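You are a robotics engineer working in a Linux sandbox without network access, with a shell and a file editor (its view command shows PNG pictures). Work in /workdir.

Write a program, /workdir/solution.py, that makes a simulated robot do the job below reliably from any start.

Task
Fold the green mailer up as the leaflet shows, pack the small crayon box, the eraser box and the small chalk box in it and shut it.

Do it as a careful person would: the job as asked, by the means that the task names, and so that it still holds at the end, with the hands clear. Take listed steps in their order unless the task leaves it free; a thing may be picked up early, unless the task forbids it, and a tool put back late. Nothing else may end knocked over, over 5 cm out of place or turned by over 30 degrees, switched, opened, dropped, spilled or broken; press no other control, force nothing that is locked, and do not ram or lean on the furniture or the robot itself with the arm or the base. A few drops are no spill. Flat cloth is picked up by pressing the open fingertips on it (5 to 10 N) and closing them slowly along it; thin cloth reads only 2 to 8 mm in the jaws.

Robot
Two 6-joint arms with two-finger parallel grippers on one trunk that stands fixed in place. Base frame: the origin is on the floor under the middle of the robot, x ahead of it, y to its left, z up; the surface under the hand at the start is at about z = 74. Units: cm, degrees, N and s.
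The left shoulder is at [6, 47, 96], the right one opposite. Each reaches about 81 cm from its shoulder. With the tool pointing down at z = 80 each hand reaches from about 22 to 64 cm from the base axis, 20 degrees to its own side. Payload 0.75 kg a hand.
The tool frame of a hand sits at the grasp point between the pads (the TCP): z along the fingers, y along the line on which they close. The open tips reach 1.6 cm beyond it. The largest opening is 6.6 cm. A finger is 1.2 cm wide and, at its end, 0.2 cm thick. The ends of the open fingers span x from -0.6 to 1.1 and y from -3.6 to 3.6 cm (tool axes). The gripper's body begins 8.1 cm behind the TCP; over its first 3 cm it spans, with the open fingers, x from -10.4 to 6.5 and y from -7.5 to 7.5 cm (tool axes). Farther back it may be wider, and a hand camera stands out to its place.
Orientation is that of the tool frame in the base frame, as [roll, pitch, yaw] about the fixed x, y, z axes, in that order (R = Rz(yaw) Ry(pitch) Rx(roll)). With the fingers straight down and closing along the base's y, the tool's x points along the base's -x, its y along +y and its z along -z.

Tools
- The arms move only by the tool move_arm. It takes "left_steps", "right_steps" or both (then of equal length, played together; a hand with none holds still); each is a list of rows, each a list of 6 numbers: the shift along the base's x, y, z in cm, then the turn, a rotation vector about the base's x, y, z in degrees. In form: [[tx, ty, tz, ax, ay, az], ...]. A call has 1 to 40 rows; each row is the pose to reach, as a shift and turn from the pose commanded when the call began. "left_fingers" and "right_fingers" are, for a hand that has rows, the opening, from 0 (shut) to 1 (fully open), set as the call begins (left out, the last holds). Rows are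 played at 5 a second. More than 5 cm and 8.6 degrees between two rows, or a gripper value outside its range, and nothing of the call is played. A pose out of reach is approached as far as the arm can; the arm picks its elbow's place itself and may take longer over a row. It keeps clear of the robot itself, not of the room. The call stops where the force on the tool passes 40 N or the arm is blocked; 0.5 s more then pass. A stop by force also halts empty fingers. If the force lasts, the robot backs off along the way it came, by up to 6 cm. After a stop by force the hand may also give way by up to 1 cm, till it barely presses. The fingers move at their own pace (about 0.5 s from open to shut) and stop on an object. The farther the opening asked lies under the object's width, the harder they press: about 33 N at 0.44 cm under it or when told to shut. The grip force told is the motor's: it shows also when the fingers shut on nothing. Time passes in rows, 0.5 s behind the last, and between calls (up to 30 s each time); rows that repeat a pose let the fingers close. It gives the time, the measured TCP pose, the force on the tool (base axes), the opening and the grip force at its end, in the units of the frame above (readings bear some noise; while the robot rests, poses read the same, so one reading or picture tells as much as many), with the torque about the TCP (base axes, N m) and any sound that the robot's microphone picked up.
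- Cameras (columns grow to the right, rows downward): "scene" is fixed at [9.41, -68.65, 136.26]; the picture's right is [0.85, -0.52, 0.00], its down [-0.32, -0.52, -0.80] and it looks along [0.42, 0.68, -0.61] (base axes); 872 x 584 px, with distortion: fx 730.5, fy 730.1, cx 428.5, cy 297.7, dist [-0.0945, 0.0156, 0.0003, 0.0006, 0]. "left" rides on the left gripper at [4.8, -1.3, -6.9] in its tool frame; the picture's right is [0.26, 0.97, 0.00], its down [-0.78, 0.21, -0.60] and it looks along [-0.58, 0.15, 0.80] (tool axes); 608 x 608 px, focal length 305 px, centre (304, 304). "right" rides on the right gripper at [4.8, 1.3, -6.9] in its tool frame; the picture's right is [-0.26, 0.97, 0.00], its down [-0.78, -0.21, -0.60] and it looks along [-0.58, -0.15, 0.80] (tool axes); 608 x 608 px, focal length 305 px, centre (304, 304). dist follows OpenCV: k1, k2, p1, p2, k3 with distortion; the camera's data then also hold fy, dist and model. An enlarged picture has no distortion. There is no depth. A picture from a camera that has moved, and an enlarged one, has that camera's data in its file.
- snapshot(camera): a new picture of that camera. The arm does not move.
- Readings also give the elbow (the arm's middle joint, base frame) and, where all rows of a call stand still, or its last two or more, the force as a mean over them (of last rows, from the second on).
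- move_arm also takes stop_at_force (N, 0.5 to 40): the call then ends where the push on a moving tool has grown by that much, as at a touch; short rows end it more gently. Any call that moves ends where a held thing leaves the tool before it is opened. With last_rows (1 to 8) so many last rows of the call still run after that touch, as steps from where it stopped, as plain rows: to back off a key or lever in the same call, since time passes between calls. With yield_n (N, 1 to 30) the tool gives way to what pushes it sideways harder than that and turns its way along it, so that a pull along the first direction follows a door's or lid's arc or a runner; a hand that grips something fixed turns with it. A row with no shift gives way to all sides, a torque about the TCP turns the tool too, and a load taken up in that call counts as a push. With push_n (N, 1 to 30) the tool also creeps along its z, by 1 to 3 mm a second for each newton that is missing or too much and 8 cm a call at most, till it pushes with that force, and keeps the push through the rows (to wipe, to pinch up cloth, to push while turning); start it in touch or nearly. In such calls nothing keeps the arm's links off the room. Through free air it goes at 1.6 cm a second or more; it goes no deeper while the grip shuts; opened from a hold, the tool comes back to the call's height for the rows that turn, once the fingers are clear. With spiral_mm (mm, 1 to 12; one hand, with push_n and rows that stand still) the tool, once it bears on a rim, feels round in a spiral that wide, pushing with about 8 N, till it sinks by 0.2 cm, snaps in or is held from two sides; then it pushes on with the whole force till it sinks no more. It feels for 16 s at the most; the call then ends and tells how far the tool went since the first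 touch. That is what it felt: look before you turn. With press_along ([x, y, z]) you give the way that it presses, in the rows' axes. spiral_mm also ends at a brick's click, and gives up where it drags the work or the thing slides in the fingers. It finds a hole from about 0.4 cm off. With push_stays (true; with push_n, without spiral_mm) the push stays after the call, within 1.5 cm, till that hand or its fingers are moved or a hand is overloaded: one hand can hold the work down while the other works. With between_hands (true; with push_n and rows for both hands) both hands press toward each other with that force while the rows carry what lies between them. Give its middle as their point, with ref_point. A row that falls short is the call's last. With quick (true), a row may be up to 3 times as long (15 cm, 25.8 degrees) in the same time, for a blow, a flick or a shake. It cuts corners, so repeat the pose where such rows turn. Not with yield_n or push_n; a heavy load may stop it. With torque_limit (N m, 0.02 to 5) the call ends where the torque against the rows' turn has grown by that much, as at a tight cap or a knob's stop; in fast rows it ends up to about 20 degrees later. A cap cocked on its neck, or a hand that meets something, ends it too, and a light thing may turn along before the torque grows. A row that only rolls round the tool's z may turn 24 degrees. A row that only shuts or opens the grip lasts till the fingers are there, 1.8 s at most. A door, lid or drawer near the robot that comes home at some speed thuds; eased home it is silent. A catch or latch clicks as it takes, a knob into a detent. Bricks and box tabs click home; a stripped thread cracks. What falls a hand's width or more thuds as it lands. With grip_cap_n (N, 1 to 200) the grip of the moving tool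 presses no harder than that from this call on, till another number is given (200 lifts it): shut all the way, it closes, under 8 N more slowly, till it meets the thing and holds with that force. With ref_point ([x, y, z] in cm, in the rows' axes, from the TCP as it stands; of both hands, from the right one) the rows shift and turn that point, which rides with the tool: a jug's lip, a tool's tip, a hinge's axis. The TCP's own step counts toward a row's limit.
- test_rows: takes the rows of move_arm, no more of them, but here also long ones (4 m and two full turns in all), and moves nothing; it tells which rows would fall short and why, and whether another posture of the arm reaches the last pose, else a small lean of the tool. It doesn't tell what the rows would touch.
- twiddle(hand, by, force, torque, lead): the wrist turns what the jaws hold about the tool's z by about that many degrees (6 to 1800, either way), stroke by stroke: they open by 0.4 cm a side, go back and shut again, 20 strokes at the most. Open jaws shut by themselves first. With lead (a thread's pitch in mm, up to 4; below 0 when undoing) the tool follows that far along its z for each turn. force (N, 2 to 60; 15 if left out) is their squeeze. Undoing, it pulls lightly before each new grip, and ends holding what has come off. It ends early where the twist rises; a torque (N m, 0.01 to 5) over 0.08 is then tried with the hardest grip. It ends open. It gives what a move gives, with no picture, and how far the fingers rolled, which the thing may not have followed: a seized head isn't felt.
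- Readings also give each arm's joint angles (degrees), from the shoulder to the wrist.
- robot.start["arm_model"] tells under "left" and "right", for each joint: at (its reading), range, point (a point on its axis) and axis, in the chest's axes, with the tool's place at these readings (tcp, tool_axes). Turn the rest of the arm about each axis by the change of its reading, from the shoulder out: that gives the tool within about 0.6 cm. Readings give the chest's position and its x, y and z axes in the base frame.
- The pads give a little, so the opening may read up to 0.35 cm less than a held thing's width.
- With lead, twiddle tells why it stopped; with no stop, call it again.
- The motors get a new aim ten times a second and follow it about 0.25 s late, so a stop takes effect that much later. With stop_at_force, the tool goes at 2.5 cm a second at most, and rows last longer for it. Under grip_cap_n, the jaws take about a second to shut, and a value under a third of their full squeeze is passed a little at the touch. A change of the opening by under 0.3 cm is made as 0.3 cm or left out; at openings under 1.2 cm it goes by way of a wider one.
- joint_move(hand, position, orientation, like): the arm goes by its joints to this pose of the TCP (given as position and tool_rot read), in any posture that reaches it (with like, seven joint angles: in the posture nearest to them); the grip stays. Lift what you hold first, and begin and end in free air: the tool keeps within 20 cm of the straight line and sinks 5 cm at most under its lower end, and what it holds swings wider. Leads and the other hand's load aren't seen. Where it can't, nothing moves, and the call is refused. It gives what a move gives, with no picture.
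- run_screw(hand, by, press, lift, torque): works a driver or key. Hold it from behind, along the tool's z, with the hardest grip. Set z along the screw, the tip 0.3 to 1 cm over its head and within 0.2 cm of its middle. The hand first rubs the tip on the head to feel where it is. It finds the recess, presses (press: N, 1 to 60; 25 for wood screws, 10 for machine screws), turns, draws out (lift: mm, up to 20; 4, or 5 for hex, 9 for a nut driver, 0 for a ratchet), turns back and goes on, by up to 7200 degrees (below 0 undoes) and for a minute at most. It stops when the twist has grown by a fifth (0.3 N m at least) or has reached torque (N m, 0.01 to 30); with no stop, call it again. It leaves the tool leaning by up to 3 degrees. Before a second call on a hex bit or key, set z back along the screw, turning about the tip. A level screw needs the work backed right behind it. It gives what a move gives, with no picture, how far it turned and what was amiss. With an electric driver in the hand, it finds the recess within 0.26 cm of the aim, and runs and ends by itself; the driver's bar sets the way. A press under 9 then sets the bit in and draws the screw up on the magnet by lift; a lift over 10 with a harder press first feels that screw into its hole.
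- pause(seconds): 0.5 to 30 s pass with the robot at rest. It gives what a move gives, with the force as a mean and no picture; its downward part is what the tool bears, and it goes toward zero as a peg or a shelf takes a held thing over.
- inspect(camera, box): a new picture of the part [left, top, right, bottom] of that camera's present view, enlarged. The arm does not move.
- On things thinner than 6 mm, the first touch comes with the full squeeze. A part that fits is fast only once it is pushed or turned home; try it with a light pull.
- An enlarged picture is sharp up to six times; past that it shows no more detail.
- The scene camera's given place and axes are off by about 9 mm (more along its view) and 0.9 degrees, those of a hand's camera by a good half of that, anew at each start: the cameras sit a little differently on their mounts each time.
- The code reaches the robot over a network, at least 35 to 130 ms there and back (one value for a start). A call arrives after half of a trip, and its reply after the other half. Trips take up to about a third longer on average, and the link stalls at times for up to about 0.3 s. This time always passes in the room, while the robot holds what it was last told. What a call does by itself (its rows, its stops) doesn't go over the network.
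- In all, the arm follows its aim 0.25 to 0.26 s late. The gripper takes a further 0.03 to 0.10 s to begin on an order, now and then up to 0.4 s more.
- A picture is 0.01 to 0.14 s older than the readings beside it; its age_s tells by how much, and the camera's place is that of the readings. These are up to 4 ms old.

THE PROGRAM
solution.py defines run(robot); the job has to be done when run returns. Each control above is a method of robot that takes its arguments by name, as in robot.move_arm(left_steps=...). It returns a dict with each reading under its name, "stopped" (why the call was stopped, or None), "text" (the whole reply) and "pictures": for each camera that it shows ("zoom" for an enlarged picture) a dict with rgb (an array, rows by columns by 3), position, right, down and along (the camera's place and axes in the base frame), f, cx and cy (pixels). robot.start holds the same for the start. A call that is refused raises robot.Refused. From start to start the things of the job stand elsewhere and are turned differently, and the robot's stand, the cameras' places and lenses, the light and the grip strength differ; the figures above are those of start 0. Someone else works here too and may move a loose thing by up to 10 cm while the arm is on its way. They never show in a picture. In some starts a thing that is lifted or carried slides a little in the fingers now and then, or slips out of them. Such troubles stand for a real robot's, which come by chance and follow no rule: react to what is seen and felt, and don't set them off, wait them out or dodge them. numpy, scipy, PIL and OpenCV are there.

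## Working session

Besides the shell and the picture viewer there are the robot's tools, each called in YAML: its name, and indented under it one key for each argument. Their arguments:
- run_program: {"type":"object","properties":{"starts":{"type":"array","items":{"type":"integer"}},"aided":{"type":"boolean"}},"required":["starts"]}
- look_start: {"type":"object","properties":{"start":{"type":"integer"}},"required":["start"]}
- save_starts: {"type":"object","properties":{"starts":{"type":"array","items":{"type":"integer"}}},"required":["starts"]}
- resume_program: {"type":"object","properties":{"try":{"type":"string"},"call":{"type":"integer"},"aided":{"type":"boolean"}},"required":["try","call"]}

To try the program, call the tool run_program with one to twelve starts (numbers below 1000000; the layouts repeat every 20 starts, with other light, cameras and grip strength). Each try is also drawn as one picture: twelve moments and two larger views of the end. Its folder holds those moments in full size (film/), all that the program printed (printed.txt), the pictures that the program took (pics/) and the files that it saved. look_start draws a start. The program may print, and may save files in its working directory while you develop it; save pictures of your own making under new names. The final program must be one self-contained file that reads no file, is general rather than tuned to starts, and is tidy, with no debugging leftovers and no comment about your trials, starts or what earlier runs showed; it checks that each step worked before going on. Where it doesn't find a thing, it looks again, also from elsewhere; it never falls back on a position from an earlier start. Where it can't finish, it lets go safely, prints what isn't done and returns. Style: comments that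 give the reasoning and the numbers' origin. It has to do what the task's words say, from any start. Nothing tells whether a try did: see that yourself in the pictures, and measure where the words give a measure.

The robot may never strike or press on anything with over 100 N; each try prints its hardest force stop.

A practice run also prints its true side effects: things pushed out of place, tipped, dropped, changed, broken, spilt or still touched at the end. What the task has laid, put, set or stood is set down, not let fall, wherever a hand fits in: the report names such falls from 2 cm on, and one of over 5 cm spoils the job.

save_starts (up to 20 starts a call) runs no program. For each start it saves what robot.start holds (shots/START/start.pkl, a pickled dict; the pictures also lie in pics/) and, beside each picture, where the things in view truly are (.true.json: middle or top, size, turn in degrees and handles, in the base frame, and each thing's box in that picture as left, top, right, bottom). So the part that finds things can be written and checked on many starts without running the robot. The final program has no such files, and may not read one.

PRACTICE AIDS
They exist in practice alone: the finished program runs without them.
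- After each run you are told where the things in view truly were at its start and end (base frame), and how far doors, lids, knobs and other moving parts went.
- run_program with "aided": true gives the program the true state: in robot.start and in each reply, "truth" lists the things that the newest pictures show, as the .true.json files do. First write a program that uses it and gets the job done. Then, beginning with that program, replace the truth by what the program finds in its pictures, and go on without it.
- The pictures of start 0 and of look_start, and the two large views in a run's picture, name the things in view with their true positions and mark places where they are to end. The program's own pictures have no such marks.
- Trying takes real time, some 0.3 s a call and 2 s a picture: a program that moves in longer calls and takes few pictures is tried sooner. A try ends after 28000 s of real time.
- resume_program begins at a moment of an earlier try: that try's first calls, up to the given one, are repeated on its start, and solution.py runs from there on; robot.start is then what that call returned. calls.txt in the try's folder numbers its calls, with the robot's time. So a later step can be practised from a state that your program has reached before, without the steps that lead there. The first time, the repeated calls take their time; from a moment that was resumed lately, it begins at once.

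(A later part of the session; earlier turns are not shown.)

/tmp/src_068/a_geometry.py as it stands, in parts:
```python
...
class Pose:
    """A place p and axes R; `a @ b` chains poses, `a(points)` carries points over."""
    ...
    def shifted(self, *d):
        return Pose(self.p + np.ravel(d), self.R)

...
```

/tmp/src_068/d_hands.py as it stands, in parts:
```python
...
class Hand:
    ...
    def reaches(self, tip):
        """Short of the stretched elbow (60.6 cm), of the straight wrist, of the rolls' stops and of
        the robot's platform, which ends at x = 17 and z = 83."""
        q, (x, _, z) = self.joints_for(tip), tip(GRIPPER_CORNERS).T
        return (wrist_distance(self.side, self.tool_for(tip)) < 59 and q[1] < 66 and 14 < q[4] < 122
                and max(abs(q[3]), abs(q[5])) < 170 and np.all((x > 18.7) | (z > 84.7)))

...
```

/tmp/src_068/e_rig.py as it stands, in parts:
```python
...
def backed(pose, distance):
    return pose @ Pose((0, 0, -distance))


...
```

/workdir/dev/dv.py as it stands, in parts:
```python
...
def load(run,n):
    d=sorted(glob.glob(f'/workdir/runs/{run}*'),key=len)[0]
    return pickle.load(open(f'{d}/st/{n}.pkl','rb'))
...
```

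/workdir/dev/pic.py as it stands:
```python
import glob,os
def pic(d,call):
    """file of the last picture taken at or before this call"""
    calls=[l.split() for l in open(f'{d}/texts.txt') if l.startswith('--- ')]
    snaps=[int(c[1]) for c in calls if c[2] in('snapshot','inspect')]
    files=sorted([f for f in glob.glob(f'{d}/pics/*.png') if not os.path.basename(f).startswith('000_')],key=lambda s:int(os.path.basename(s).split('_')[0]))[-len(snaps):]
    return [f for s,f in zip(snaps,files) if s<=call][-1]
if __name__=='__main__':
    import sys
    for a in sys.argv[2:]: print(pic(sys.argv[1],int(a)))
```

```bash
cd /workdir; dev/py /workdir/dev/lk.py 074 38 530; for d in runs/068_start* runs/074_start*; do echo $d $(grep -E 'swing_lid_down:12[01]|LOOK shut_lid' $d/log.txt | head -2 | sed -E "s/ +/ /g; s/.*(r e\[[^]]*\] F\[[^]]*\]).*/\1/; s/.*('lid': \(?[0-9, ]*).*/\1/; s/.*LOOK.*/?/"); done
```

```text
runs/068_start1
runs/068_start11 r e[-0.1 0.1 0.7] F[-2. 0. 5.] 'lid': 86
runs/068_start12
runs/068_start13 r e[-0.2 0.2 0.4] F[-1. 0. 10.] 'lid': 86
runs/068_start19
runs/068_start3 r e[-0.1 0.1 0.4] F[-1. 0. 7.] 'lid': 86
runs/068_start7 r e[-0. 0.1 0.4] F[ 1. -2. 11.] 'lid': 86
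runs/068_start9 r e[-0.2 0.2 0.4] F[ 1. -2. 13.] 'lid': 87
runs/074_start20 r e[-0.1 0.1 0.5] F[-2. 0. 10.] 'lid': 86
runs/074_start22 r e[-0.1 0.2 0.4] F[-0. -2. 5.] 'lid': 86
runs/074_start24 r e[-0.1 0.3 1.4] F[ 3. -4. 20.] 'lid': 82
runs/074_start25 r e[-0.1 0.3 0.4] F[ 0. -1. 10.] 'lid': 87
runs/074_start26 ? r e[-0.3 0.4 1.3] F[ 1. -2. 20.]
runs/074_start28 r e[-0.1 0.2 0.5] F[-1. 0. 5.] 'lid': 87
runs/074_start30 r e[-0.1 0.2 0.5] F[-1. -0. 10.] 'lid': 86
runs/074_start34 r e[-0.2 0.4 1.4] F[ 1. -2. 20.] 'lid': 83
runs/074_start35 r e[-0.2 0.1 0.4] F[ 0. -1. 13.] 'lid': 87
runs/074_start36 r e[-0.3 0.2 0.4] F[-2. 1. 5.] 'lid': 87
runs/074_start38 r e[-0.2 0.1 0.5] F[-1. -1. 4.] 'lid': (86, 91
runs/074_start39 r e[-0.2 0. 0.6] F[-1. -1. 11.] 'lid': 86
```

```bash
cd /workdir; for d in runs/068_start* runs/074_start*; do grep -hE 'swing_lid_down:1(09|10|11|14|15) ' $d/log.txt | head -4 | sed -E "s/ +/ /g; s/mailer.*//" | tr '\n' ' '; echo $d; done; dev/lg 170 074 26 | sed -n '/^.527/,$p' | head -50
```

```text
runs/068_start1
[566] swing_lid_down:111 r e[0.1 0.2 0.8] F[-2. 3. 4.] w4.29 lid=25 tuck=107 [567] swing_lid_down:115 r e[-0.2 0.1 0.7] F[ 3. -6. 6.] w4.38 lid=63 runs/068_start11
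runs/068_start12
[678] swing_lid_down:111 r e[-0. 0.2 0.5] F[-2. 3. 4.] w4.31 lid=22 tuck=115 [679] swing_lid_down:115 r e[-0.2 0.1 0.3] F[ 3. -4. 5.] w4.37 lid=65 tuck=113 runs/068_start13
runs/068_start19
[486] swing_lid_down:111 r e[0.1 0.2 0.7] F[-1. 3. 3.] w4.32 lid=25 tuck=108 [487] swing_lid_down:115 r e[-0.1 -0. 0.4] F[ 5. -5. 5.] w4.28 lid=65 runs/068_start3
[451] swing_lid_down:111 r e[0.1 0.3 0.4] F[-1. 3. 2.] w4.37 lid=27 tuck=111 [452] swing_lid_down:115 r e[-0.1 0. 0.1] F[ 3. -4. 5.] w4.35 lid=68 tuck=104 runs/068_start7
[555] swing_lid_down:111 r e[0.1 0.2 0.3] F[-3. 4. 3.] w4.34 lid=24 tuck=114 [556] swing_lid_down:115 r e[-0.2 0.1 0.1] F[ 3. -5. 5.] w4.26 lid=66 runs/068_start9
[516] swing_lid_down:111 r e[0.1 0.3 0.6] F[-3. 4. 4.] w4.3 lid=21 tuck=116 [517] swing_lid_down:115 r e[-0.2 0. 0.4] F[ 3. -4. 5.] w4.34 lid=66 tuck=105  runs/074_start20
[475] swing_lid_down:111 r e[0. 0.3 0.8] F[-2. 4. 4.] w4.37 back=91 lid=24 tuck=107 [476] swing_lid_down:115 r e[-0.2 0.1 0.6] F[ 3. -4. 4.] w4.4 lid=64 runs/074_start22
[510] swing_lid_down:111 r e[0. 0.2 0.5] F[-1. 3. 4.] w4.3 lid=21 tuck=117 [511] swing_lid_down:115 r e[-0.2 0.1 0.3] F[ 2. -4. 5.] w4.38 lid=65 tuck=110  runs/074_start24
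[524] swing_lid_down:111 r e[0. 0.4 0.7] F[-3. 5. 4.] w4.35 lid=24 tuck=110 [525] swing_lid_down:115 r e[-0.1 0. 0.3] F[ 4. -5. 5.] w4.35 lid=68 tuck=105 runs/074_start25
[473] swing_lid_down:111 r e[0.1 0.5 1.1] F[-1. 3. 4.] w4.29 lid=21 tuck=108 [560] swing_lid_down:111 r e[-0.1 0.2 0.4] F[-2. 3. 4.] w4.29 lid=24 tuck=113 [561] swing_lid_down:115 r e[-0.2 0. 0.2] F[ 3. -5. 5.] w4.37 lid=66 tuck=110 runs/074_start26
[492] swing_lid_down:111 r e[0.1 0.4 0.9] F[-2. 4. 3.] w4.3 lid=21 tuck=113 [493] swing_lid_down:115 r e[-0.1 0.2 0.6] F[ 4. -4. 5.] w4.4 lid=63 tuck=108  runs/074_start28
[471] swing_lid_down:111 r e[0.1 0.3 0.6] F[-1. 3. 3.] w4.32 lid=27 tuck=108 [472] swing_lid_down:115 r e[-0.1 0.1 0.4] F[ 3. -5. 5.] w4.35 lid=67 tuck=104 runs/074_start30
[503] swing_lid_down:111 r e[0.1 0.4 0.6] F[-2. 3. 4.] w4.32 lid=24 tuck=112 [504] swing_lid_down:115 r e[-0.2 -0. 0.3] F[ 5. -6. 5.] w4.34 lid=67 tuck=105 runs/074_start34
[540] swing_lid_down:111 r e[0.1 0.3 0.3] F[-2. 5. 4.] w4.32 lid=24 tuck=116 [541] swing_lid_down:115 r e[-0.2 0. 0.1] F[ 3. -5. 6.] w4.37 lid=66 tuck=111 runs/074_start35
[500] swing_lid_down:111 r e[-0. 0.5 0.7] F[-2. 4. 4.] w4.32 back=91 lid=19 tuck=116 [501] swing_lid_down:115 r e[-0.2 0.3 0.5] F[ 3. -6. 5.] w4.37 lid=60 runs/074_start36
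[520] swing_lid_down:111 r e[0. 0.3 0.8] F[-2. 5. 2.] w4.33 back=91 lid=21 tuck=112 [521] swing_lid_down:115 r e[-0.2 0.2 0.6] F[ 3. -4. 5.] w4.37 lid=63 runs/074_start38
[539] swing_lid_down:111 r e[-0. 0.3 0.7] F[-2. 3. 1.] w4.39 lid=18 tuck=120  [540] swing_lid_down:115 r e[-0.2 0.1 0.5] F[ 3. -5. 6.] w4.22 lid=63 chalk(31.7,-5.4,75.1,-163,0) runs/074_start39
[527] fold_wing:38 r e[-0.1 -0.1 -0.1] F[0 3 -1] w0.0 
[528] fold_wing:38 r e[0 0.1 -0.1] F[1 4 -1] w0.0 
[529] fold_wing:38 r e[0.1 -0.1 -0.1] F[0 3 -1] w0.0 wingR=135
[530] fold_wing:38 r e[0.1 0.1 0] F[3 -4 0] w0.0 wingR=164 mailer(34.9,-10.2,74.1,-74,0)
[531] fold_wing:39 r e[-0.1 -0.2 -0.2] F[1 0 1] w0.0 wingR=158
[532] fold_wing:41 wingR=97
[533] hold:139 l e[0 0.4 0.3] F[3 3 1] w0.19 mailer(33.8,-10.6,74.1,-74,0)
[536] LOOK fold_wing:29 2 329 0.81 moved [-0.1 0.6] 1 off [-0.13 -0.36] -0.9 {'earFL': (82, 89), 'topL': (81, 94), 'innerL': (94, 86), 'wingL': (93, 103), 'topR': (69, 91
[537] open_and_leave:108 l e[0 0.2 0.1] F[0 0 -2] w3.5 tuck=8
[543] LOOK hold:129 3 843 0.91 moved [0 0] 0 off [-0.14 -0.36] -1.0 {'earFL': (82, 89), 'topL': (80, 94), 'innerL': (94, 86), 'wingL': (94, 103), 'topR': (70, 91), 'inner
[545] shut_on_card:113 r e[-0.1 0.1 -0.1] F[-1 4 0] w0.19 tuck=4
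[546] hold:135 r e[0 0.1 0.3] F[0 -5 3] w0.19 lid=2 tuck=1 mailer(33.8,-10.6,74.3,-74,2)
[549] LOOK fold_tuck:67 2 498 0.90 moved [0.2 0.2] 0 off [0.07 -0.44] -1.1 {'topL': (80, 94), 'innerL': (94, 86), 'wingL': (93, 103), 'topR': (69, 91), 'innerR': (98, 88)
[551] set_backstop:54 l e[-0.1 -0.2 -0.3] F[7 5 -3] w0.0 
[553] fold_tuck:70 r e[-0.2 -0.1 0.3] F[1 -5 5] w0.19 lid=10 tuck=100 mailer(34.4,-10.5,74.5,-73,4)
[554] fold_tuck:71 r e[-0.2 0.1 0] F[0 -1 0] w0.19 lid=4 tuck=66 mailer(34.4,-10.6,74.1,-73,0)
[555] open_and_leave:108 r e[-0.2 0 0] F[0 -3 1] w1.98 tuck=54
[558] LOOK fold_tuck:74 2 438 0.93 moved [-0.1 0.5] 1 off [-0.03 -0.19] -1.0 {'earFL': (82, 89), 'earBL': (79, 89), 'topL': (79, 94), 'innerL': (94, 86), 'wingL': (94, 10
[560] swing_lid_down:111 r e[-0.1 0.2 0.4] F[-2 3 4] w4.29 lid=24 tuck=113
[561] swing_lid_down:115 r e[-0.2 0 0.2] F[3 -5 5] w4.37 lid=66 tuck=110
[562] swing_lid_down:119 r e[-0.3 0.3 0.7] F[3 -6 9] w4.71 lid=81 tuck=98
[563] swing_lid_down:121 r e[-0.3 0.4 1.3] F[1 -2 20] w4.64 
[570] LOOK shut_lid:133 3 956 0.99 [951, 934, 682] moved [0.1 -0.2] 1 off [-0.08 -0.37] -0.2 {'lid': (81, 81), 'tuck': (88, 97), 'topL': (79, 94), 'wingL': (93, 103), 'to
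[572] set_backstop:54 l e[0 -0.1 -0.1] F[8 5 -2] w0.0 
[574] swing_lid_down:119 r e[-0.1 0.2 0.7] F[5 -7 11] w4.67 
[575] swing_lid_down:121 r e[-0.1 0.4 1.3] F[2 -3 21] w4.64 lid=84 tuck=95
[582] LOOK shut_lid:133 3 962 0.99 [957, 733, 737] moved [-0.1 0] 0 off [-0.11 -0.32] -0.2 {'lid': (82, 83), 'tuck': (87, 95), 'topL': (78, 94), 'wingL': (93, 105), 'topR
[582] TROUBLE the lid does not stay shut
[583] LOOK recover:162 1 268 1.00 moved [-0.3 0.1] 0 off [-0.07 -0.05] -0.4 {'front': (87, 90), 'back': (86, 89), 'lid': (86, 83), 'tuck': (87, 95), 'topL': (78, 94), 'wi
[587] LOOK recover:164 3 952 1.00 moved [0.3 -0.1] 0 off None at [34.21 -10.93] -73 {'front': 90, 'back': 90, 'lid': 83, 'tuck': 84, 'earFL': 78, 'earBL': 79, 'outerL': 9
[589] set_backstop:54 l e[0 -0.2 -0.2] F[6 4 -4] w0.0 
[591] swing_lid_down:119 r e[-0.1 0.1 0.2] F[2 -4 2] w4.75 lid=88 tuck=92
[592] swing_lid_down:121 r e[-0.2 0.1 0.4] F[0 -2 8] w4.71 lid=92 tuck=88
[599] LOOK shut_lid:133 3 954 0.99 [946, 944, 773] moved [0 0] 0 off None at [34.22 -10.96] -73 {'lid': 86}
[600] END 2216s cpu 48 {'move_arm': array([413 , 1873.31]), 'snapshot': array([178 , 248.8]), 'pause': array([8 , 46.76]), 'inspect': array([1 , 1.95])}
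```

```bash
cd /workdir; for d in runs/068_start* runs/074_start*; do echo $d $(grep -hE 'fold_wing:41|LOOK fold_wing|^\[[0-9]+\] room' $d/log.txt | sed -E "s/.*fold_wing:41 *(wing.=[0-9]+).*/\1/; s/.*LOOK.*('wing.': \([0-9]{2,3}, [0-9]+\)).*/\1/; s/.*LOOK.*/./; s/.*room/room/" | tr -d "'"| tr '\n' ' '); done
```

```text
runs/068_start1
runs/068_start11 room -7.10 . wingL=84 wingL: (83, 84) wingL=98 wingL: (92, 98) . wingR=93 wingR: (93, 93)
runs/068_start12
runs/068_start13 room 6.94 . wingL=83 wingL: (83, 83) wingL=98 wingL: (98, 98) . wingR=98 wingR: (92, 98)
runs/068_start19
runs/068_start3 room -6.80 . wingL=84 wingL: (81, 84) wingL=99 wingL: (101, 99) . wingR=96 wingR: (94, 96)
runs/068_start7 room -6.90 . wingL=84 wingL: (83, 84) wingL=98 wingL: (96, 98) . wingR=93 wingR: (92, 93)
runs/068_start9 room 6.80 . wingL=79 wingL: (78, 79) wingL=96 wingL: (96, 96) . wingR=97 wingR: (91, 97)
runs/074_start20 room 7.00 . wingL=86 wingL: (84, 86) wingL=98 wingL: (88, 98) wingL=102 wingL: (95, 102) . wingR=95 wingR: (92, 95)
runs/074_start22 room -6.80 . wingL=84 wingL: (84, 84) wingL=96 wingL: (96, 96) . wingR=93 wingR: (94, 93)
runs/074_start24 room -7.00 . wingL=86 wingL: (88, 86) wingL=95 wingL: (97, 95) . wingR=97 wingR: (97, 97)
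runs/074_start25 room 6.90 . wingL=83 wingL: (85, 83) wingL=97 wingL: (99, 97) . wingR=96 wingR: (92, 96)
runs/074_start26 room -7.10 . wingL=84 wingL: (87, 84) wingL=97 wingL: (96, 97) . wingR=97 wingR: (96, 97) wingL: (91, 97) wingL=97 wingL: (89, 97) wingL=103 wingL: (91, 103) wingR: (16, 96) wingR=97 wingR: (101, 97)
runs/074_start28 room -6.89 . wingL=85 wingL: (85, 85) wingL=98 wingL: (97, 98) . wingR=89 wingR: (93, 89)
runs/074_start30 room -6.90 . wingL=84 wingL: (80, 84) wingL=99 wingL: (95, 99) . wingR=98 wingR: (94, 98)
runs/074_start34 room 7.10 . wingL=86 wingL: (82, 86) wingL=99 wingL: (96, 99) . wingR=96 wingR: (93, 96)
runs/074_start35 room -6.90 . wingL=83 wingL: (81, 83) wingL=85 wingL: (16, 85) wingL=89 wingL: (86, 89) . wingR=98 wingR: (94, 98)
runs/074_start36 room 7.10 . . wingL=83 wingL: (79, 83) wingL=94 wingL: (88, 94) . wingR=97 wingR: (94, 97)
runs/074_start38 room -6.80 . wingL=86 wingL: (87, 86) wingL=96 wingL: (97, 96) . wingR=95 wingR: (94, 95)
runs/074_start39 room 7.00 . wingL=86 wingL: (85, 86) wingL=97 wingL: (96, 97) . wingR=95 wingR: (93, 95)
```

```bash
cd /workdir; for s in 25 34 35 38 36; do echo == $s; dev/lg 210 074 $s | grep -B9 -A7 TROUBLE | grep -v 'shut_lid\|backstop\|swing_lid' | head -24; done | cut -c1-200
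```

```text
== 25
[325] hold:139 r e[-0.1 0.7 0.5] F[0 4 3] w0.19 mailer(34.5,-8.6,74.2,-106,0)
[326] pack:169 lid=2
[328] LOOK pack:169 2 610 0.80 moved [0 0.1] 0 off [-0.88 -0.36] -0.2 {'topR': (82, 94), 'innerR': (94, 85)}
[330] seek eraser box [48.13 26.12 74.51] 56.56 1.01
[332] pick 3.50 [-0.09 0.07 0.05] 0.24 1.00 off [-0.46 -0.34 0.16] -0.2
[334] pick 0 [-0.02 0.04 -0.11] -0.03 0.99 off [-0.41 -0.34 0.05] -0.2
[336] pick 0 [0.01 0.06 -0.08] -0.19 0.99 off [-0.37 -0.38 -0.03] -0.4
[338] pick:69 l e[0 0.2 0] F[0 -3 1] w4.14 
[340] STOPPED stopped in row 1 (left hand): the held thing left the tool; the commanded pose is now the measured one
[341] TROUBLE stopped in row 1 (left hand): the held thing left the tool; the commanded pose is now the measured one
[342] open_and_leave:108 r e[0 0 0] F[0 0 0] w2.48 
[344] LOOK recover:162 1 400 0.74 moved [0.2 0] 0 off [-0.69 -0.52] -0.3 {'front': (93, 90), 'back': (92, 91), 'lid': (1, 2), 'tuck': (-2, 0), 'topR': (83, 94), 'innerR': (94, 85)}
[348] LOOK recover:164 3 1031 0.87 moved [-0.2 -0.1] 0 off [-0.73 -0.3] -0.2 {'earFL': (82, 89), 'innerL': (96, 85), 'earFR': (81, 89), 'topR': (74, 94), 'innerR': (97, 85)}
[352] LOOK hold:129 3 948 0.80 moved [0 0.1] 0 off [-0.67 -0.3] -0.1 {'earBR': (80, 89), 'topR': (73, 94), 'innerR': (98, 85)}
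[354] shut_on_card:113 r e[0 0 0] F[-1 1 0] w0.19 
[355] hold:135 r e[0 0.1 0.2] F[3 -3 4] w0.19 
[358] LOOK pack:169 2 612 0.81 moved [0.1 0] 0 off [-0.78 -0.39] -0.6 {'earFR': (82, 89), 'earBR': (80, 89), 'topR': (72, 94), 'innerR': (98, 85)}
== 34
[333] lay_in:115 eraser(31.5,-13.5,82.1,163,15)
[334] lay_in:117 l e[0 0.1 0] F[-6 -5 1] w4.13 eraser(31.9,-13.7,78.6,163,15)
[335] lay_in:119 l e[-0.1 0 0.1] F[-6 -5 1] w4.13 eraser(31.6,-13.6,76.0,163,14)
[336] lay_in:120 l e[0 0 0.2] F[-7 -6 2] w4.13 
[337] lay_in:122 l e[0.1 0.1 0.2] F[1 0 0] w4.63 eraser(31.6,-14.0,75.1,163,0)
[342] inside [('eraser box', 1529, array([2.5, 7])), ('chalk box', 167, array([4.3, 5.5])), ('crayon box', 0, 0)]
[342] STEP 8 pack the chalk box
[345] LOOK pack:169 2 324 0.94 moved [0.1 -0.1] 0 off [0.3 -0.05] -0.1 {'topR': (81, 94), 'innerR': (94, 85)}
[347] seek chalk box [63.72 25.57 74.31] 2.10 0.96
[347] TROUBLE a box lies out of reach
[348] open_and_leave:108 r e[0 -0.1 0] F[-2 3 -3] w2.47 
[350] LOOK recover:162 1 134 0.94 moved [0 0] 0 off [0.26 -0.05] -0.2 {'front': (88, 90), 'back': (87, 90), 'lid': (5, 1), 'tuck': (1, 0), 'topR': (79, 94), 'innerR': (95, 85)}
[354] LOOK recover:164 3 615 0.97 moved [-0.1 0] 0 off [0.27 0] 0.3 {'earFL': (82, 89), 'topL': (77, 94), 'innerL': (95, 85), 'earFR': (82, 89), 'topR': (74, 94), 'innerR': (96, 85)}
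[358] LOOK hold:129 3 656 0.91 moved [0 0.1] 0 off [0.36 0.02] 0.2 {'topL': (76, 94), 'topR': (73, 94), 'innerR': (96, 85)}
[360] shut_on_card:113 r e[-0.1 0.2 0.1] F[1 -1 2] w0.19
[361] hold:135 r e[-0.2 0.4 0.4] F[1 2 7] w0.19 
[364] LOOK pack:169 2 347 0.97 moved [-0.2 0.4] -1 off [0.36 0.11] -0.3 {'topR': (72, 94), 'innerR': (96, 85)}
--
[537] TROUBLE the lid does not stay shut
[538] LOOK recover:162 1 357 1.00 moved [-0.4 0.1] 0 off None at [33.49 -10.01] -73 {'front': 88, 'back': 90, 'lid': 83, 'tuck': 87, 'earFL': 77, 'earBL': 79, 'outerL': 90, 'topL': 71, 'innerL': 97, '
[542] LOOK recover:164 3 940 0.99 moved [0.5 0] 0 off None at [33.59 -10.46] -74 {'front': 90, 'back': 90, 'lid': 83, 'tuck': 85, 'earFL': 77, 'earBL': 78, 'outerL': 89, 'topL': 69, 'innerL': 97, 'win
[578] TROUBLE the lid does not stay shut
[579] LOOK recover:162 1 365 1.00 moved [-0.7 -0.1] 0 off None at [33.34 -9.75] -73 {'front': 88, 'back': 90, 'lid': 83, 'tuck': 87, 'earFL': 77, 'earBL': 79, 'outerL': 90, 'topL': 69, 'innerL': 98, '
[583] LOOK recover:164 3 927 0.99 moved [0.7 0.1] 0 off None at [33.61 -10.38] -73 {'front': 90, 'back': 90, 'lid': 83, 'tuck': 85, 'earFL': 78, 'earBL': 74, 'outerL': 90, 'topL': 68, 'innerL': 99, 'w
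== 35
[354] lay_in:120 l e[0 -0.2 0.1] F[-8 -6 2] w4.12 
[355] lay_in:122 l e[0.1 -0.1 0.1] F[-5 -4 1] w4.63 eraser(31.7,-14.5,75.1,161,0)
[360] inside [('eraser box', 1308, array([2.4, 6.9])), ('chalk box', 0, 0), ('crayon box', 0, 0)]
[360] STEP 8 pack the chalk box
[363] LOOK pack:169 2 420 0.93 moved [0.1 -0.2] 0 off [0.29 0.54] 0.4 {'topR': (82, 94), 'innerR': (94, 86)}
[365] seek chalk box [51.07 23.14 74.33] 1.59 0.93
[367] pick 3.50 [0.05 0 -0.1] -0.07 0.98 off [-0.18 0.73 -0.18] 0.5
[368] pick:67
[369] pick 0 [-2.94 -0.97 -0.09] 5.25 0.97 off [-0.17 0.78 -0.26] 0.8
[370] TROUBLE the chalk box is not where it was
[371] open_and_leave:108 r e[-0.1 0 0] F[-1 2 -3] w2.48 
[373] LOOK recover:162 1 260 0.98 moved [-0.2 0] 0 off [0.31 0.75] 0.4 {'front': (91, 90), 'back': (87, 90), 'lid': (7, 1), 'tuck': (-6, 0), 'topR': (82, 94), 'innerR': (94, 86)}
[377] LOOK recover:164 3 836 0.97 moved [0.2 0] 0 off [0.22 0.59] 0.5 {'earFL': (82, 89), 'topL': (78, 94), 'innerL': (95, 85), 'earFR': (82, 89), 'earBR': (78, 89), 'topR': (75, 94), 'innerR': (96, 8
[381] LOOK hold:129 3 744 0.90 moved [-0.1 0.1] 0 off [0.35 0.61] 0.7 {'topL': (77, 94), 'earBR': (77, 89), 'topR': (75, 94), 'innerR': (96, 86)}
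[383] shut_on_card:113 r e[-0.1 0.1 0] F[-1 0 0] w0.18 
[384] hold:135 r e[-0.1 0.3 0.3] F[2 1 7] w0.18 
[387] LOOK pack:169 2 427 0.91 moved [0.1 0.2] 0 off [0.3 0.54] 0.7 {'earBR': (77, 89), 'topR': (74, 94), 'innerR': (96, 86)}
== 38
[342] lay_in:120 l e[0 -0.1 0.1] F[-4 -4 3] w4.1 eraser(32.9,-14.0,75.6,-17,14)
[343] lay_in:122 l e[-0.1 0 -0.2] F[-3 -3 2] w4.61 eraser(32.9,-14.1,75.1,-16,0)
[348] inside [('eraser box', 1403, array([2.3, 6.7])), ('chalk box', 0, 0), ('crayon box', 0, 0)]
[348] STEP 8 pack the chalk box
[351] LOOK pack:169 2 450 0.96 moved [0 0] 0 off [-0.53 0.23] -0.7 {'topR': (82, 94), 'innerR': (94, 86)}
[353] seek chalk box [27.17 11.32 74.46] -4.29 0.71
[355] pick 3.50 [0.02 0 -0.09] 0.63 1.00 off [-0.45 0.42 -0.03] 0.3
[356] pick:67
[357] pick 0 [-0.85 3.96 -0.01] 0.66 0.00 off [-9.45 -1.98 -0.04] 1.0
[358] TROUBLE the chalk box is not where it was
[359] open_and_leave:108 r e[-0.1 0 0.1] F[2 -2 2] w2.48 
[361] LOOK recover:162 1 216 0.90 moved [-0.1 0.3] 0 off [-0.2 0.1] -0.4 {'front': (92, 90), 'back': (90, 91), 'lid': (5, 2), 'tuck': (-1, 0), 'topR': (82, 94), 'innerR': (94, 86)}
[365] LOOK recover:164 3 876 0.97 moved [0 -0.3] 0 off [-0.45 0.15] 0.0 {'topL': (78, 94), 'innerL': (95, 85), 'topR': (73, 94), 'innerR': (96, 86)}
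[369] LOOK hold:129 3 861 0.96 moved [0 0] 0 off [-0.42 0.16] 0.0 {'topL': (78, 94), 'earBR': (78, 89), 'topR': (72, 94), 'innerR': (97, 86)}
[371] shut_on_card:113 r e[-0.1 0 0] F[0 0 2] w0.18 mailer(34.6,-9.5,74.2,-107,0)
[372] hold:135 r e[-0.2 0.3 0.4] F[3 -3 6] w0.18 
[375] LOOK pack:169 2 446 0.96 moved [-0.1 0.3] -1 off [-0.53 0.15] 0.2 {'earBR': (78, 89), 'topR': (71, 94), 'innerR': (97, 86)}
--
[554] TROUBLE the lid does not stay shut
[555] LOOK recover:162 1 287 0.99 moved [0 -0.2] 0 off [-0.64 0.13] 0.2 {'front': (80, 89), 'back': (91, 91), 'lid': (85, 92), 'tuck': (91, 88), 'topL': (69, 94), 'innerL': (97, 86), 'topR': (72, 93),
[559] LOOK recover:164 3 897 0.99 moved [0 0.2] 0 off [-0.44 0.22] 0.2 {'front': (92, 89), 'back': (91, 91), 'lid': (86, 92), 'topL': (72, 94), 'innerL': (99, 86), 'topR': (76, 93), 'innerR': (100, 86
[595] TROUBLE the lid does not stay shut
[596] LOOK recover:162 1 269 0.99 moved [0.1 -0.3] 0 off [-0.66 0.1] 0.2 {'front': (81, 89), 'back': (90, 91), 'lid': (85, 92), 'tuck': (91, 88), 'topL': (69, 94), 'innerL': (99, 86), 'topR': (73, 93)
[600] LOOK recover:164 3 848 0.98 moved [0 0.2] 0 off [-0.45 0.21] 0.3 {'front': (91, 89), 'back': (91, 91), 'lid': (86, 92), 'topL': (73, 94), 'innerL': (101, 86), 'topR': (69, 93), 'innerR': (102, 8
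== 36
[388] STEP 10 leave the wings room beside the boxes
[392] room 7.10
[392] STEP 11 fold the left wing in
[393] open_and_leave:108 r e[0 0.1 0] F[-1 2 -1] w3.51 
[399] LOOK hold:129 3 646 0.85 moved [0 0.2] 0 off [0.17 -0.3] 0.1 {'topR': (80, 94)}
[401] shut_on_card:113 r e[-0.1 0.1 -0.1] F[2 -2 1] w0.18 
[402] hold:135 r e[-0.1 0.1 0.3] F[2 -3 5] w0.2 
[403] hold:139 r e[-0.2 -0.2 0.2] F[0 -2 3] w0.2 tuck=5 mailer(32.7,-9.2,74.5,-102,4)
[406] LOOK fold_wing:29 2 315 0.60 moved [0 -0.9] 0 off [0.22 -0.18] 0.0 {'wingL': (4, 0), 'topR': (80, 94), 'innerR': (94, 86)}
[406] TROUBLE the mailer does not look as it should
[407] open_and_leave:108 r e[0 0.1 0] F[2 -2 2] w2.5 tuck=0 mailer(32.8,-9.3,74.1,-102,0)
[409] LOOK recover:162 1 282 0.78 moved [-0.3 -0.5] 2 off [0.56 0.02] 2.2 {'lid': (-2, -1), 'tuck': (6, 0), 'earFL': (80, 89), 'wingL': (7, 0), 'topR': (80, 94)}
[413] LOOK recover:164 3 841 0.83 moved [0.4 -0.7] -2 off [-0.16 -0.21] 0.4 {'earFL': (80, 89), 'topL': (75, 94), 'innerL': (96, 85), 'earFR': (82, 89), 'earBR': (78, 89), 'innerR': (97, 86)}
[417] LOOK hold:129 3 1000 0.85 moved [0 0.1] 0 off [-0.01 -0.23] 0.5 {'earFL': (80, 89), 'topL': (74, 94), 'innerL': (96, 85), 'earBR': (78, 89)}
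[419] shut_on_card:113 r e[-0.1 0.1 0.1] F[0 2 4] w0.18 lid=-3
[420] hold:135 r e[-0.1 0.2 0.5] F[0 2 5] w0.18 
[421] hold:139 r e[-0.3 -0.2 0.4] F[-1 -3 4] w0.18 tuck=4 mailer(32.8,-9.3,74.4,-102,3)
```

```bash
cd /workdir; dev/lg 200 074 34 | grep -E 'seek|pick ' | head -12; python3 dev/pic.py runs/074_start34 347; cat src/i_sides.py; python3 - <<'E'
import json,glob
for s in (14,):
    for f in glob.glob(f'/workdir/shots/{s}/pics/*scene.true.json')+glob.glob(f'/workdir/shots/{s}/*scene.true.json'):
        for t in json.load(open(f)):
            if 'now' not in t: print({k:t[k] for k in t if k in('name','centre','size','yaw')})
E
```

```text
[321] seek eraser box [55.63 25.38 74.4] 2.70 1.02
[323] pick 3.50 [0.08 -0.15 0.04] -0.04 0.90 off [0.35 0.03 0.04] -0.3
[325] pick 0 [-0.06 0.01 -0.01] 0.29 0.92 off [0.4 0.03 0.03] -0.1
[327] pick 0 [0 -0.01 -0.05] 0.48 0.96 off [0.4 0.04 -0.02] 0.4
[347] seek chalk box [63.72 25.57 74.31] 2.10 0.96
[366] seek chalk box [63.54 25.45 74.42] 1.86 0.94
[368] pick 3.50 [-0.19 0.02 -0.13] 1.07 0.84 off [0.53 -0.07 -0.11] -0.1
[370] pick 0 [0 -0.25 -0.05] -0.10 0.91 off [0.52 0.18 -0.17] -0.2
[372] pick 0 [0.02 -0.17 -0.03] -0.17 0.93 off [0.49 0.34 -0.2] -0.3
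[392] seek crayon box [47.09 25.56 74.32] 2.53 0.94
[394] pick 3.50 [0.04 0.11 -0.02] 0.07 0.99 off [0.45 -0.15 -0.1] -0.4
[396] pick 0 [-0.01 0.02 -0.06] 0.28 0.99 off [0.47 -0.17 -0.17] -0.1
runs/074_start34/pics/380_left.png
from h_walls import *

# ----------------------------------------------------------------------------------------------
# Ears and side walls: one hand holds the mailer, the other works at its own end
# ----------------------------------------------------------------------------------------------

# For each wall's ear: the hand's lean, the height of the push, and (ear's angle, hand's turn) on the way.
EAR_PATHS = {"back": (50, 1.3, ((-25, 15), (0, 15), (45, 10), (90, 0), (115, -6), (136, -12))),
             "front": (30, 2.3, ((-25, 10), (0, 10), (45, 5), (90, 0), (115, 0), (134, 0), (146, 0)))}


def ear_name(wall, side):
    return "ear" + wall[0].upper() + END[side]


def ear_push(side, wall, wall_angle, angle, yaw):
    lean, height, _ = EAR_PATHS[wall]
    toward, ear = 1 if wall == "back" else -1, ear_name(wall, "right")
    point = folded({wall: wall_angle, ear: angle})[ear]((9 + 3.7, toward * (5.15 + height), -0.55))
    return sided(side, Pose(point, rz(toward * yaw) @ ry(lean) @ CAM_RIGHT))


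def fold_ears(work, side):
    """Shut fingers push each ear to 135 degrees, from where it springs back to about 76."""
    ears = [ear_name(wall, side) for wall in EAR_PATHS]
    for _ in range(3):
        todo = [wall for wall in EAR_PATHS if work.angles[ear_name(wall, side)] < 55]
        if not todo:
            return
        # The mailer is turned so that the working wrist stays clear of its stops and of its straight pose.
        work.hold(OTHER[side], "front", on_table(33, -20.3, -95 if side == "left" else -88))
        work.approach(side, sided(side, WATCH), FULL_OPENING, "back", *ears)
        for wall in todo:
            path = [ear_push(side, wall, work.angles[wall], *k) for k in EAR_PATHS[wall][2]]
            work.go({side: work.route(side, backed(path[0], 6)) + path[:1]}, {side: 0}, free=True)
            work.go({side: path[1:]}, step=1.5)
            work.go({side: path[-1].shifted(work.lag(side, 0.8))}, rest=SETTING_ROWS)
            work.go({side: path[4:1:-1] + [backed(path[2], 8)]}, step=1.5, free=True)
            work.angles[ear_name(wall, side)] = 0.58 * EAR_PATHS[wall][2][-1][0]
        work.watch(side)
        work.look(*ears)
    raise Trouble(f"the {side} ears do not stay in")


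def under_flap(side, x, z):
    return sided(side, finger_at((x, -1.5, z), ry(45) @ CAM_FRONT, FULL_OPENING, (1, 0, 0)))


def raise_flap(work, side):
    """The holding hand tips the mailer by 9 degrees, so that a finger gets under the flap. That finger stands
    the outer wall up and bends the rest over its top. It pushes close to the top, so that the first of the two
    creases there takes the fold: only then will the inner wall reach down to its slot."""
    holder, end = OTHER[side], END[side]
    work.approach(side, under_flap(side, 24, 8), FULL_OPENING, "front")
    level, edge = work.at(holder), vec(-9.3, 0, 0)
    tipped = sided(side, Pose(edge, ry(-9)) @ Pose(-edge) @ sided(side, level.shifted(0, 0, 0.5)))
    work.go({holder: tipped, side: under_flap(side, 24.5, 2.6)}, step=1.5)
    work.go({side: under_flap(side, 19.6, 2.8)}, step=1.5)
    arc = [under_flap(side, 9.3 + r * cos(a), r * sin(a)) for a, r in ((22, 10.3), (38, 9.6), (55, 8.9), (72, 8.4), (88, 8.3))]
    over = [under_flap(side, 9.3 - 2.7 * sin(a), 5.84 + 2.7 * cos(a)) for a in (25, 50, 75, 96)]
    work.go({holder: level, side: arc[0]}, step=1)
    work.go({side: arc[1:] + over}, step=1.5)
    work.go({side: over[-1].shifted(work.lag(side, 0.5) * (1, 0, 1))}, rest=SETTING_ROWS)
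    work.go({side: [under_flap(side, *k) for k in ((7.4, 7.7), (9.3, 8.4), (13, 7.5), (19, 8))]}, step=2.5, free=True)
    work.angles.update({"outer" + end: 50, "top" + end: 55, "inner" + end: 8})


def astride(side, x, z, opening=FULL_OPENING, lean=0, roll=0, finger=-1):
    """The fingers on both sides of the side wall, placed by the inner (-1) or the outer (1) one. A hand that
    leans has to roll as well, or its wrist would meet its stop."""
    return sided(side, finger_at((x, -1.8 - (finger > 0) * roll / 18, z), ry(lean) @ rz(-roll) @ CAM_BACK, opening, (finger, 0, 0)))


def lay_over(work, side):
    """The inner finger pushes on the flap, so that the outer wall stands up and the rest lies over the ears."""
    rest, top, inner = (work.angles[name + END[side]] for name in ("outer", "top", "inner"))

    def on_inner(outer, lean, roll):
        x, _, z = folded(dict(outerR=outer, topR=top, innerR=inner))["innerR"]((19.0, 0, -0.3))
        return astride(side, x, z, lean=lean, roll=roll)

    start = on_inner(rest - 25, 8, 24)
    work.travel(side, start.shifted(-2 * SIDE[side], 0, 2), FULL_OPENING)
    path = [start, on_inner(rest, 8, 15), on_inner(rest / 2 + 48, 5, 0), on_inner(96, 5, 0), astride(side, 5.9, 4.9, lean=6)]
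    work.go({side: path}, step=1.5)


def lay_over_curled(work, side):
    """A flap that has sprung out again stays curled, and pressing on it would drag the ears along.
    So the outer finger stands the wall up, while the inner one passes over the flap."""
    x, _, z = folded(dict(outerR=work.angles["outer" + END[side]]))["outerR"]((15.14, 0, 0))
    start, nearly = (astride(side, *k, lean=20, roll=27, finger=1) for k in ((x + 0.7, z - 0.7), (10.6, 4.6)))
    work.travel(side, start.shifted(0, 0, 4), FULL_OPENING)
    work.go({side: [start, nearly]}, step=1)
    work.go({side: astride(side, 9.4, 4.6, 3.9, 14, 14, finger=1)}, {side: 3.9}, step=1)


def clamp(work, side):
    """The jaws press the inner wall against the outer one; both and the ears between them then read 0.85 cm.
    Its tab drags on the bottom and has to rise by 0.4 cm: so they grip low, and rock to lift the inner pad."""
    hand = work.hands[side]
    for _ in range(4):
        height = 0.9 + np.clip(work.lag(side, 2)[2], -0.5, 0)
        work.go({side: astride(side, 8.45, height, 0.85, -5)}, {side: 0}, step=1, rest=3, grip_cap_n=200)
        if hand.opening > 1.15:
            work.go({side: astride(side, 8.45, 1.0, 0.85, 7)}, step=1, rest=2)
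        if not 1.15 < hand.opening < 3:
            break
        work.go({side: astride(side, 8.45, height, 0.85, 0)}, {side: hand.opening + 0.8}, step=1, rest=2)
    return 0.6 < hand.opening <= 1.15


def draw_down(work, side):
    """With a light grip the pads slide down the two walls, and take the inner one along till its tab clicks."""
    hand = work.hands[side]
    work.go({side: astride(side, 8.45, 0.9 - hand.depth(14), 0.85, -5)}, {side: 0}, step=0.5, rest=3, grip_cap_n=10)
    for squeeze in (12, 18):
        if "click" in work.heard:
            return
        work.go({side: astride(side, 8.45, 0.9, 0.85)}, {side: 1.6}, step=1, rest=2)
        work.go({side: astride(side, 8.45, 2.0, 0.85, 4)}, step=1)
        work.go({side: work.at(side)}, {side: 0}, rest=5, grip_cap_n=squeeze)
        work.go({side: astride(side, 8.45, 1.2 - hand.depth(1.4 * squeeze), 0.85, -6)}, step=0.5, rest=2)


def roll_flap(work, side):
    """The inner finger pushes the inner wall down inside, and the jaws clamp it and draw it home."""
    end, hand = END[side], work.hands[side]
    (lay_over_curled if side in work.curled else lay_over)(work, side)
    work.curled.add(side)
    work.go({side: [astride(side, 5.9, 4.6, 3.9, 3), astride(side, 6.1, 1.6, 3.9)]}, {side: 3.9}, step=1)
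    work.go({side: astride(side, 6.9, 0.9, 2.8, -5)}, {side: 2.8}, step=1)
    if clamp(work, side):
        draw_down(work, side)
    work.go({side: work.tip(side)}, {side: hand.opening + 2.2}, step=1, rest=2, grip_cap_n=200)
    work.go({side: [astride(side, 8.3, 8, 0.85), astride(side, 15, 10, 0.85, 10, 20)]}, free=True)
    work.angles.update({"outer" + end: 90, "top" + end: 80, "inner" + end: 100, "earF" + end: 90, "earB" + end: 90})


def press_home(work, side):
    """A press on the wall's top drives the tab through its slot; it clicks 0.5 cm below the first touch."""
    def above(x, z):
        return sided(side, Pose((x, -1.5, z), ry(50) @ CAM_FRONT))

    work.go({side: work.route(side, above(9, 8.5)) + [above(7.4, 6.3)]}, {side: 0}, free=True)
    work.go({side: above(7.4, 5.2 - work.hands[side].depth(12))}, step=0.5, rest=2)
    work.go({side: [above(7.4, 6.5), above(9, 8.5)]}, step=1.5, free=True)
    work.angles.update({"top" + END[side]: 88, "inner" + END[side]: 92})


def fold_side(work, side):
    holder, end = OTHER[side], END[side]
    creases = [name + end for name in ("outer", "top", "inner")]
    work.heard = ""
    for _ in range(4):
        if work.angles["outer" + end] < 35:
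            work.hold(holder, "lid", on_table(33, -20.3, -93))
            raise_flap(work, side)
        # With its flap up the mailer can come nearer to the tray, and so into the left arm's reach.
        work.hold(holder, "lid", on_table(33, -20.3, -93) if side == "right" else on_table(35, -10, -90))
        work.approach(side, sided(side, WATCH), 6.6, "front", *creases)
        if 35 <= work.angles["outer" + end] < 80:
            roll_flap(work, side)
            work.watch(side)
            work.look("front", *creases, or_else=[dict(zip(creases, (51, 48, 62)))])
        if work.angles["outer" + end] >= 80:
            press_home(work, side)
            if "click" in work.heard:
                return
            set_front_upright(work, side)
    raise Trouble(f"the {side} side wall does not click home")


def set_front_upright(work, side):
    """The tab only finds its slot while the front wall stands upright, and that may have sunk outward."""
    def before(y, z):
        return sided(side, Pose((6, y, z), ry(15) @ CAM_BACK))

    work.go({side: work.route(side, before(-8.5, 7.5)) + [before(-8.5, 4.5)]}, {side: 0}, free=True)
    work.go({side: before(-5.7, 4.5)}, step=1, rest=2)
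    work.go({side: [before(-8, 4.5), before(-8, 9)]}, step=2, free=True)
    work.angles["front"] = 90
{}
{}
```

```bash
cd /workdir; ls shots/14 shots/14/pics; cat > /tmp/q.py <<'E'
import sys,glob,json,pickle; sys.path.insert(0,'/workdir/dev')
from ex import *
h=load('074_start34',347).hands['left']; h.errors*=0
def g(lean,roll): return Pose((0,0.25,1.05),ry(roll)@rx(lean)@CAM_FRONT)
def plan(pose,rolls,leans=(29,20,12,36,4,45)):
    for roll in rolls:
      for lean in leans:
        for end in (pose,pose@Pose(R=rz(180))):
            tip=end@g(lean,roll)
            if all(h.reaches(p) for p in (tip,backed(tip,9),tip.shifted(0,0,6))): return lean,roll
rng=np.random.default_rng(0)
for s in range(20):
    T=json.load(open(glob.glob(f'/workdir/shots/{s}/**/*scene.true.json',recursive=True)[0]))
    T=T if isinstance(T,list) else T.get('things',T)
    out=[]
    for t in T:
        if t['name'].endswith('box'):
            P=Pose((*t['centre'][:2],74.4),rz(t['yaw']-90))
            Q=[P.shifted(r*cos(a),r*sin(a),0) for r in (5,10) for a in range(0,360,45)]
            out.append(f"{P.p[:2].round()} {P.yaw:.0f} {plan(P,(0,))} {sum(plan(q,(0,)) is None for q in Q)}/{sum(plan(q,(0,12,-12)) is None for q in Q)}")
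    print(s,' | '.join(out))
E
dev/py /tmp/q.py
```

```text
shots/14:
pics
start.pkl

shots/14/pics:
000_left.json
000_left.png
000_left.true.json
000_right.json
000_right.png
000_right.true.json
000_scene.json
000_scene.png
000_scene.true.json
0 [47. 14.] 141 (29, 0) 3/0 | [40. 19.] 141 (29, 0) 0/0 | [34. 25.] 141 (29, 0) 0/0
1 [35. 31.] -21 (29, 0) 0/0 | [43. 28.] -21 (29, 0) 0/0 | [50. 24.] -21 (29, 0) 1/0
2 [48. 23.] 171 (29, 0) 0/0 | [40. 25.] 171 (29, 0) 0/0 | [32. 27.] 171 (29, 0) 3/0
3 [52. 23.] -117 (20, 0) 0/0 | [47. 16.] -117 (29, 0) 0/0 | [43.  9.] -117 (29, 0) 0/0
4 [39. 27.] -87 (29, 0) 0/0 | [39. 18.] -87 (29, 0) 0/0 | [39. 10.] -87 (29, 0) 0/0
5 [54. 34.] -123 (29, 0) 0/0 | [49. 26.] -123 (20, 0) 0/0 | [44. 20.] -123 (20, 0) 0/0
6 [50. 15.] -165 (29, 0) 0/0 | [41. 13.] -165 (29, 0) 0/0 | [33. 11.] -165 (29, 0) 2/0
7 [33. 34.] -70 (29, 0) 0/0 | [35. 25.] -70 (29, 0) 0/0 | [38. 18.] -70 (29, 0) 0/0
8 [48. 31.] -150 (29, 0) 0/0 | [41. 27.] -150 (29, 0) 0/0 | [34. 23.] -150 (29, 0) 1/0
9 [39. 19.] 11 (29, 0) 0/0 | [47. 20.] 11 (29, 0) 0/0 | [55. 21.] 11 (29, 0) 0/0
10 [42.  9.] 137 (29, 0) 2/0 | [36. 16.] 137 (29, 0) 0/0 | [30. 21.] 137 (29, 0) 0/0
11 [33. 10.] 17 (29, 0) 2/0 | [42. 12.] 17 (29, 0) 0/0 | [49. 14.] 17 (29, 0) 0/0
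12 [37. 22.] -16 (29, 0) 0/0 | [45. 19.] -16 (29, 0) 0/0 | [52. 16.] -16 (29, 0) 2/0
13 [40. 17.] 29 (20, 0) 0/0 | [47. 21.] 29 (29, 0) 0/0 | [54. 24.] 29 (29, 0) 0/0
14 [47. 26.] 3 (29, 0) 0/0 | [55. 26.] 3 (29, 0) 1/0 | [63. 26.] 3 (29, 0) 7/3
15 [35. 23.] 1 (29, 0) 1/0 | [43. 23.] 1 (29, 0) 0/0 | [51. 22.] 1 (29, 0) 0/0
16 [35. 16.] 41 (20, 0) 1/0 | [42. 21.] 41 (20, 0) 0/0 | [48. 26.] 41 (29, 0) 0/0
17 [52. 23.] -170 (29, 0) 0/0 | [43. 22.] -170 (29, 0) 0/0 | [35. 20.] -170 (29, 0) 0/0
18 [44.  9.] 176 (29, 0) 0/0 | [36. 10.] 176 (29, 0) 1/0 | [28. 11.] 176 (29, 0) 6/0
19 [35. 15.] 36 (20, 0) 1/0 | [42. 20.] 36 (20, 0) 0/0 | [49. 24.] 36 (29, 0) 0/0
```

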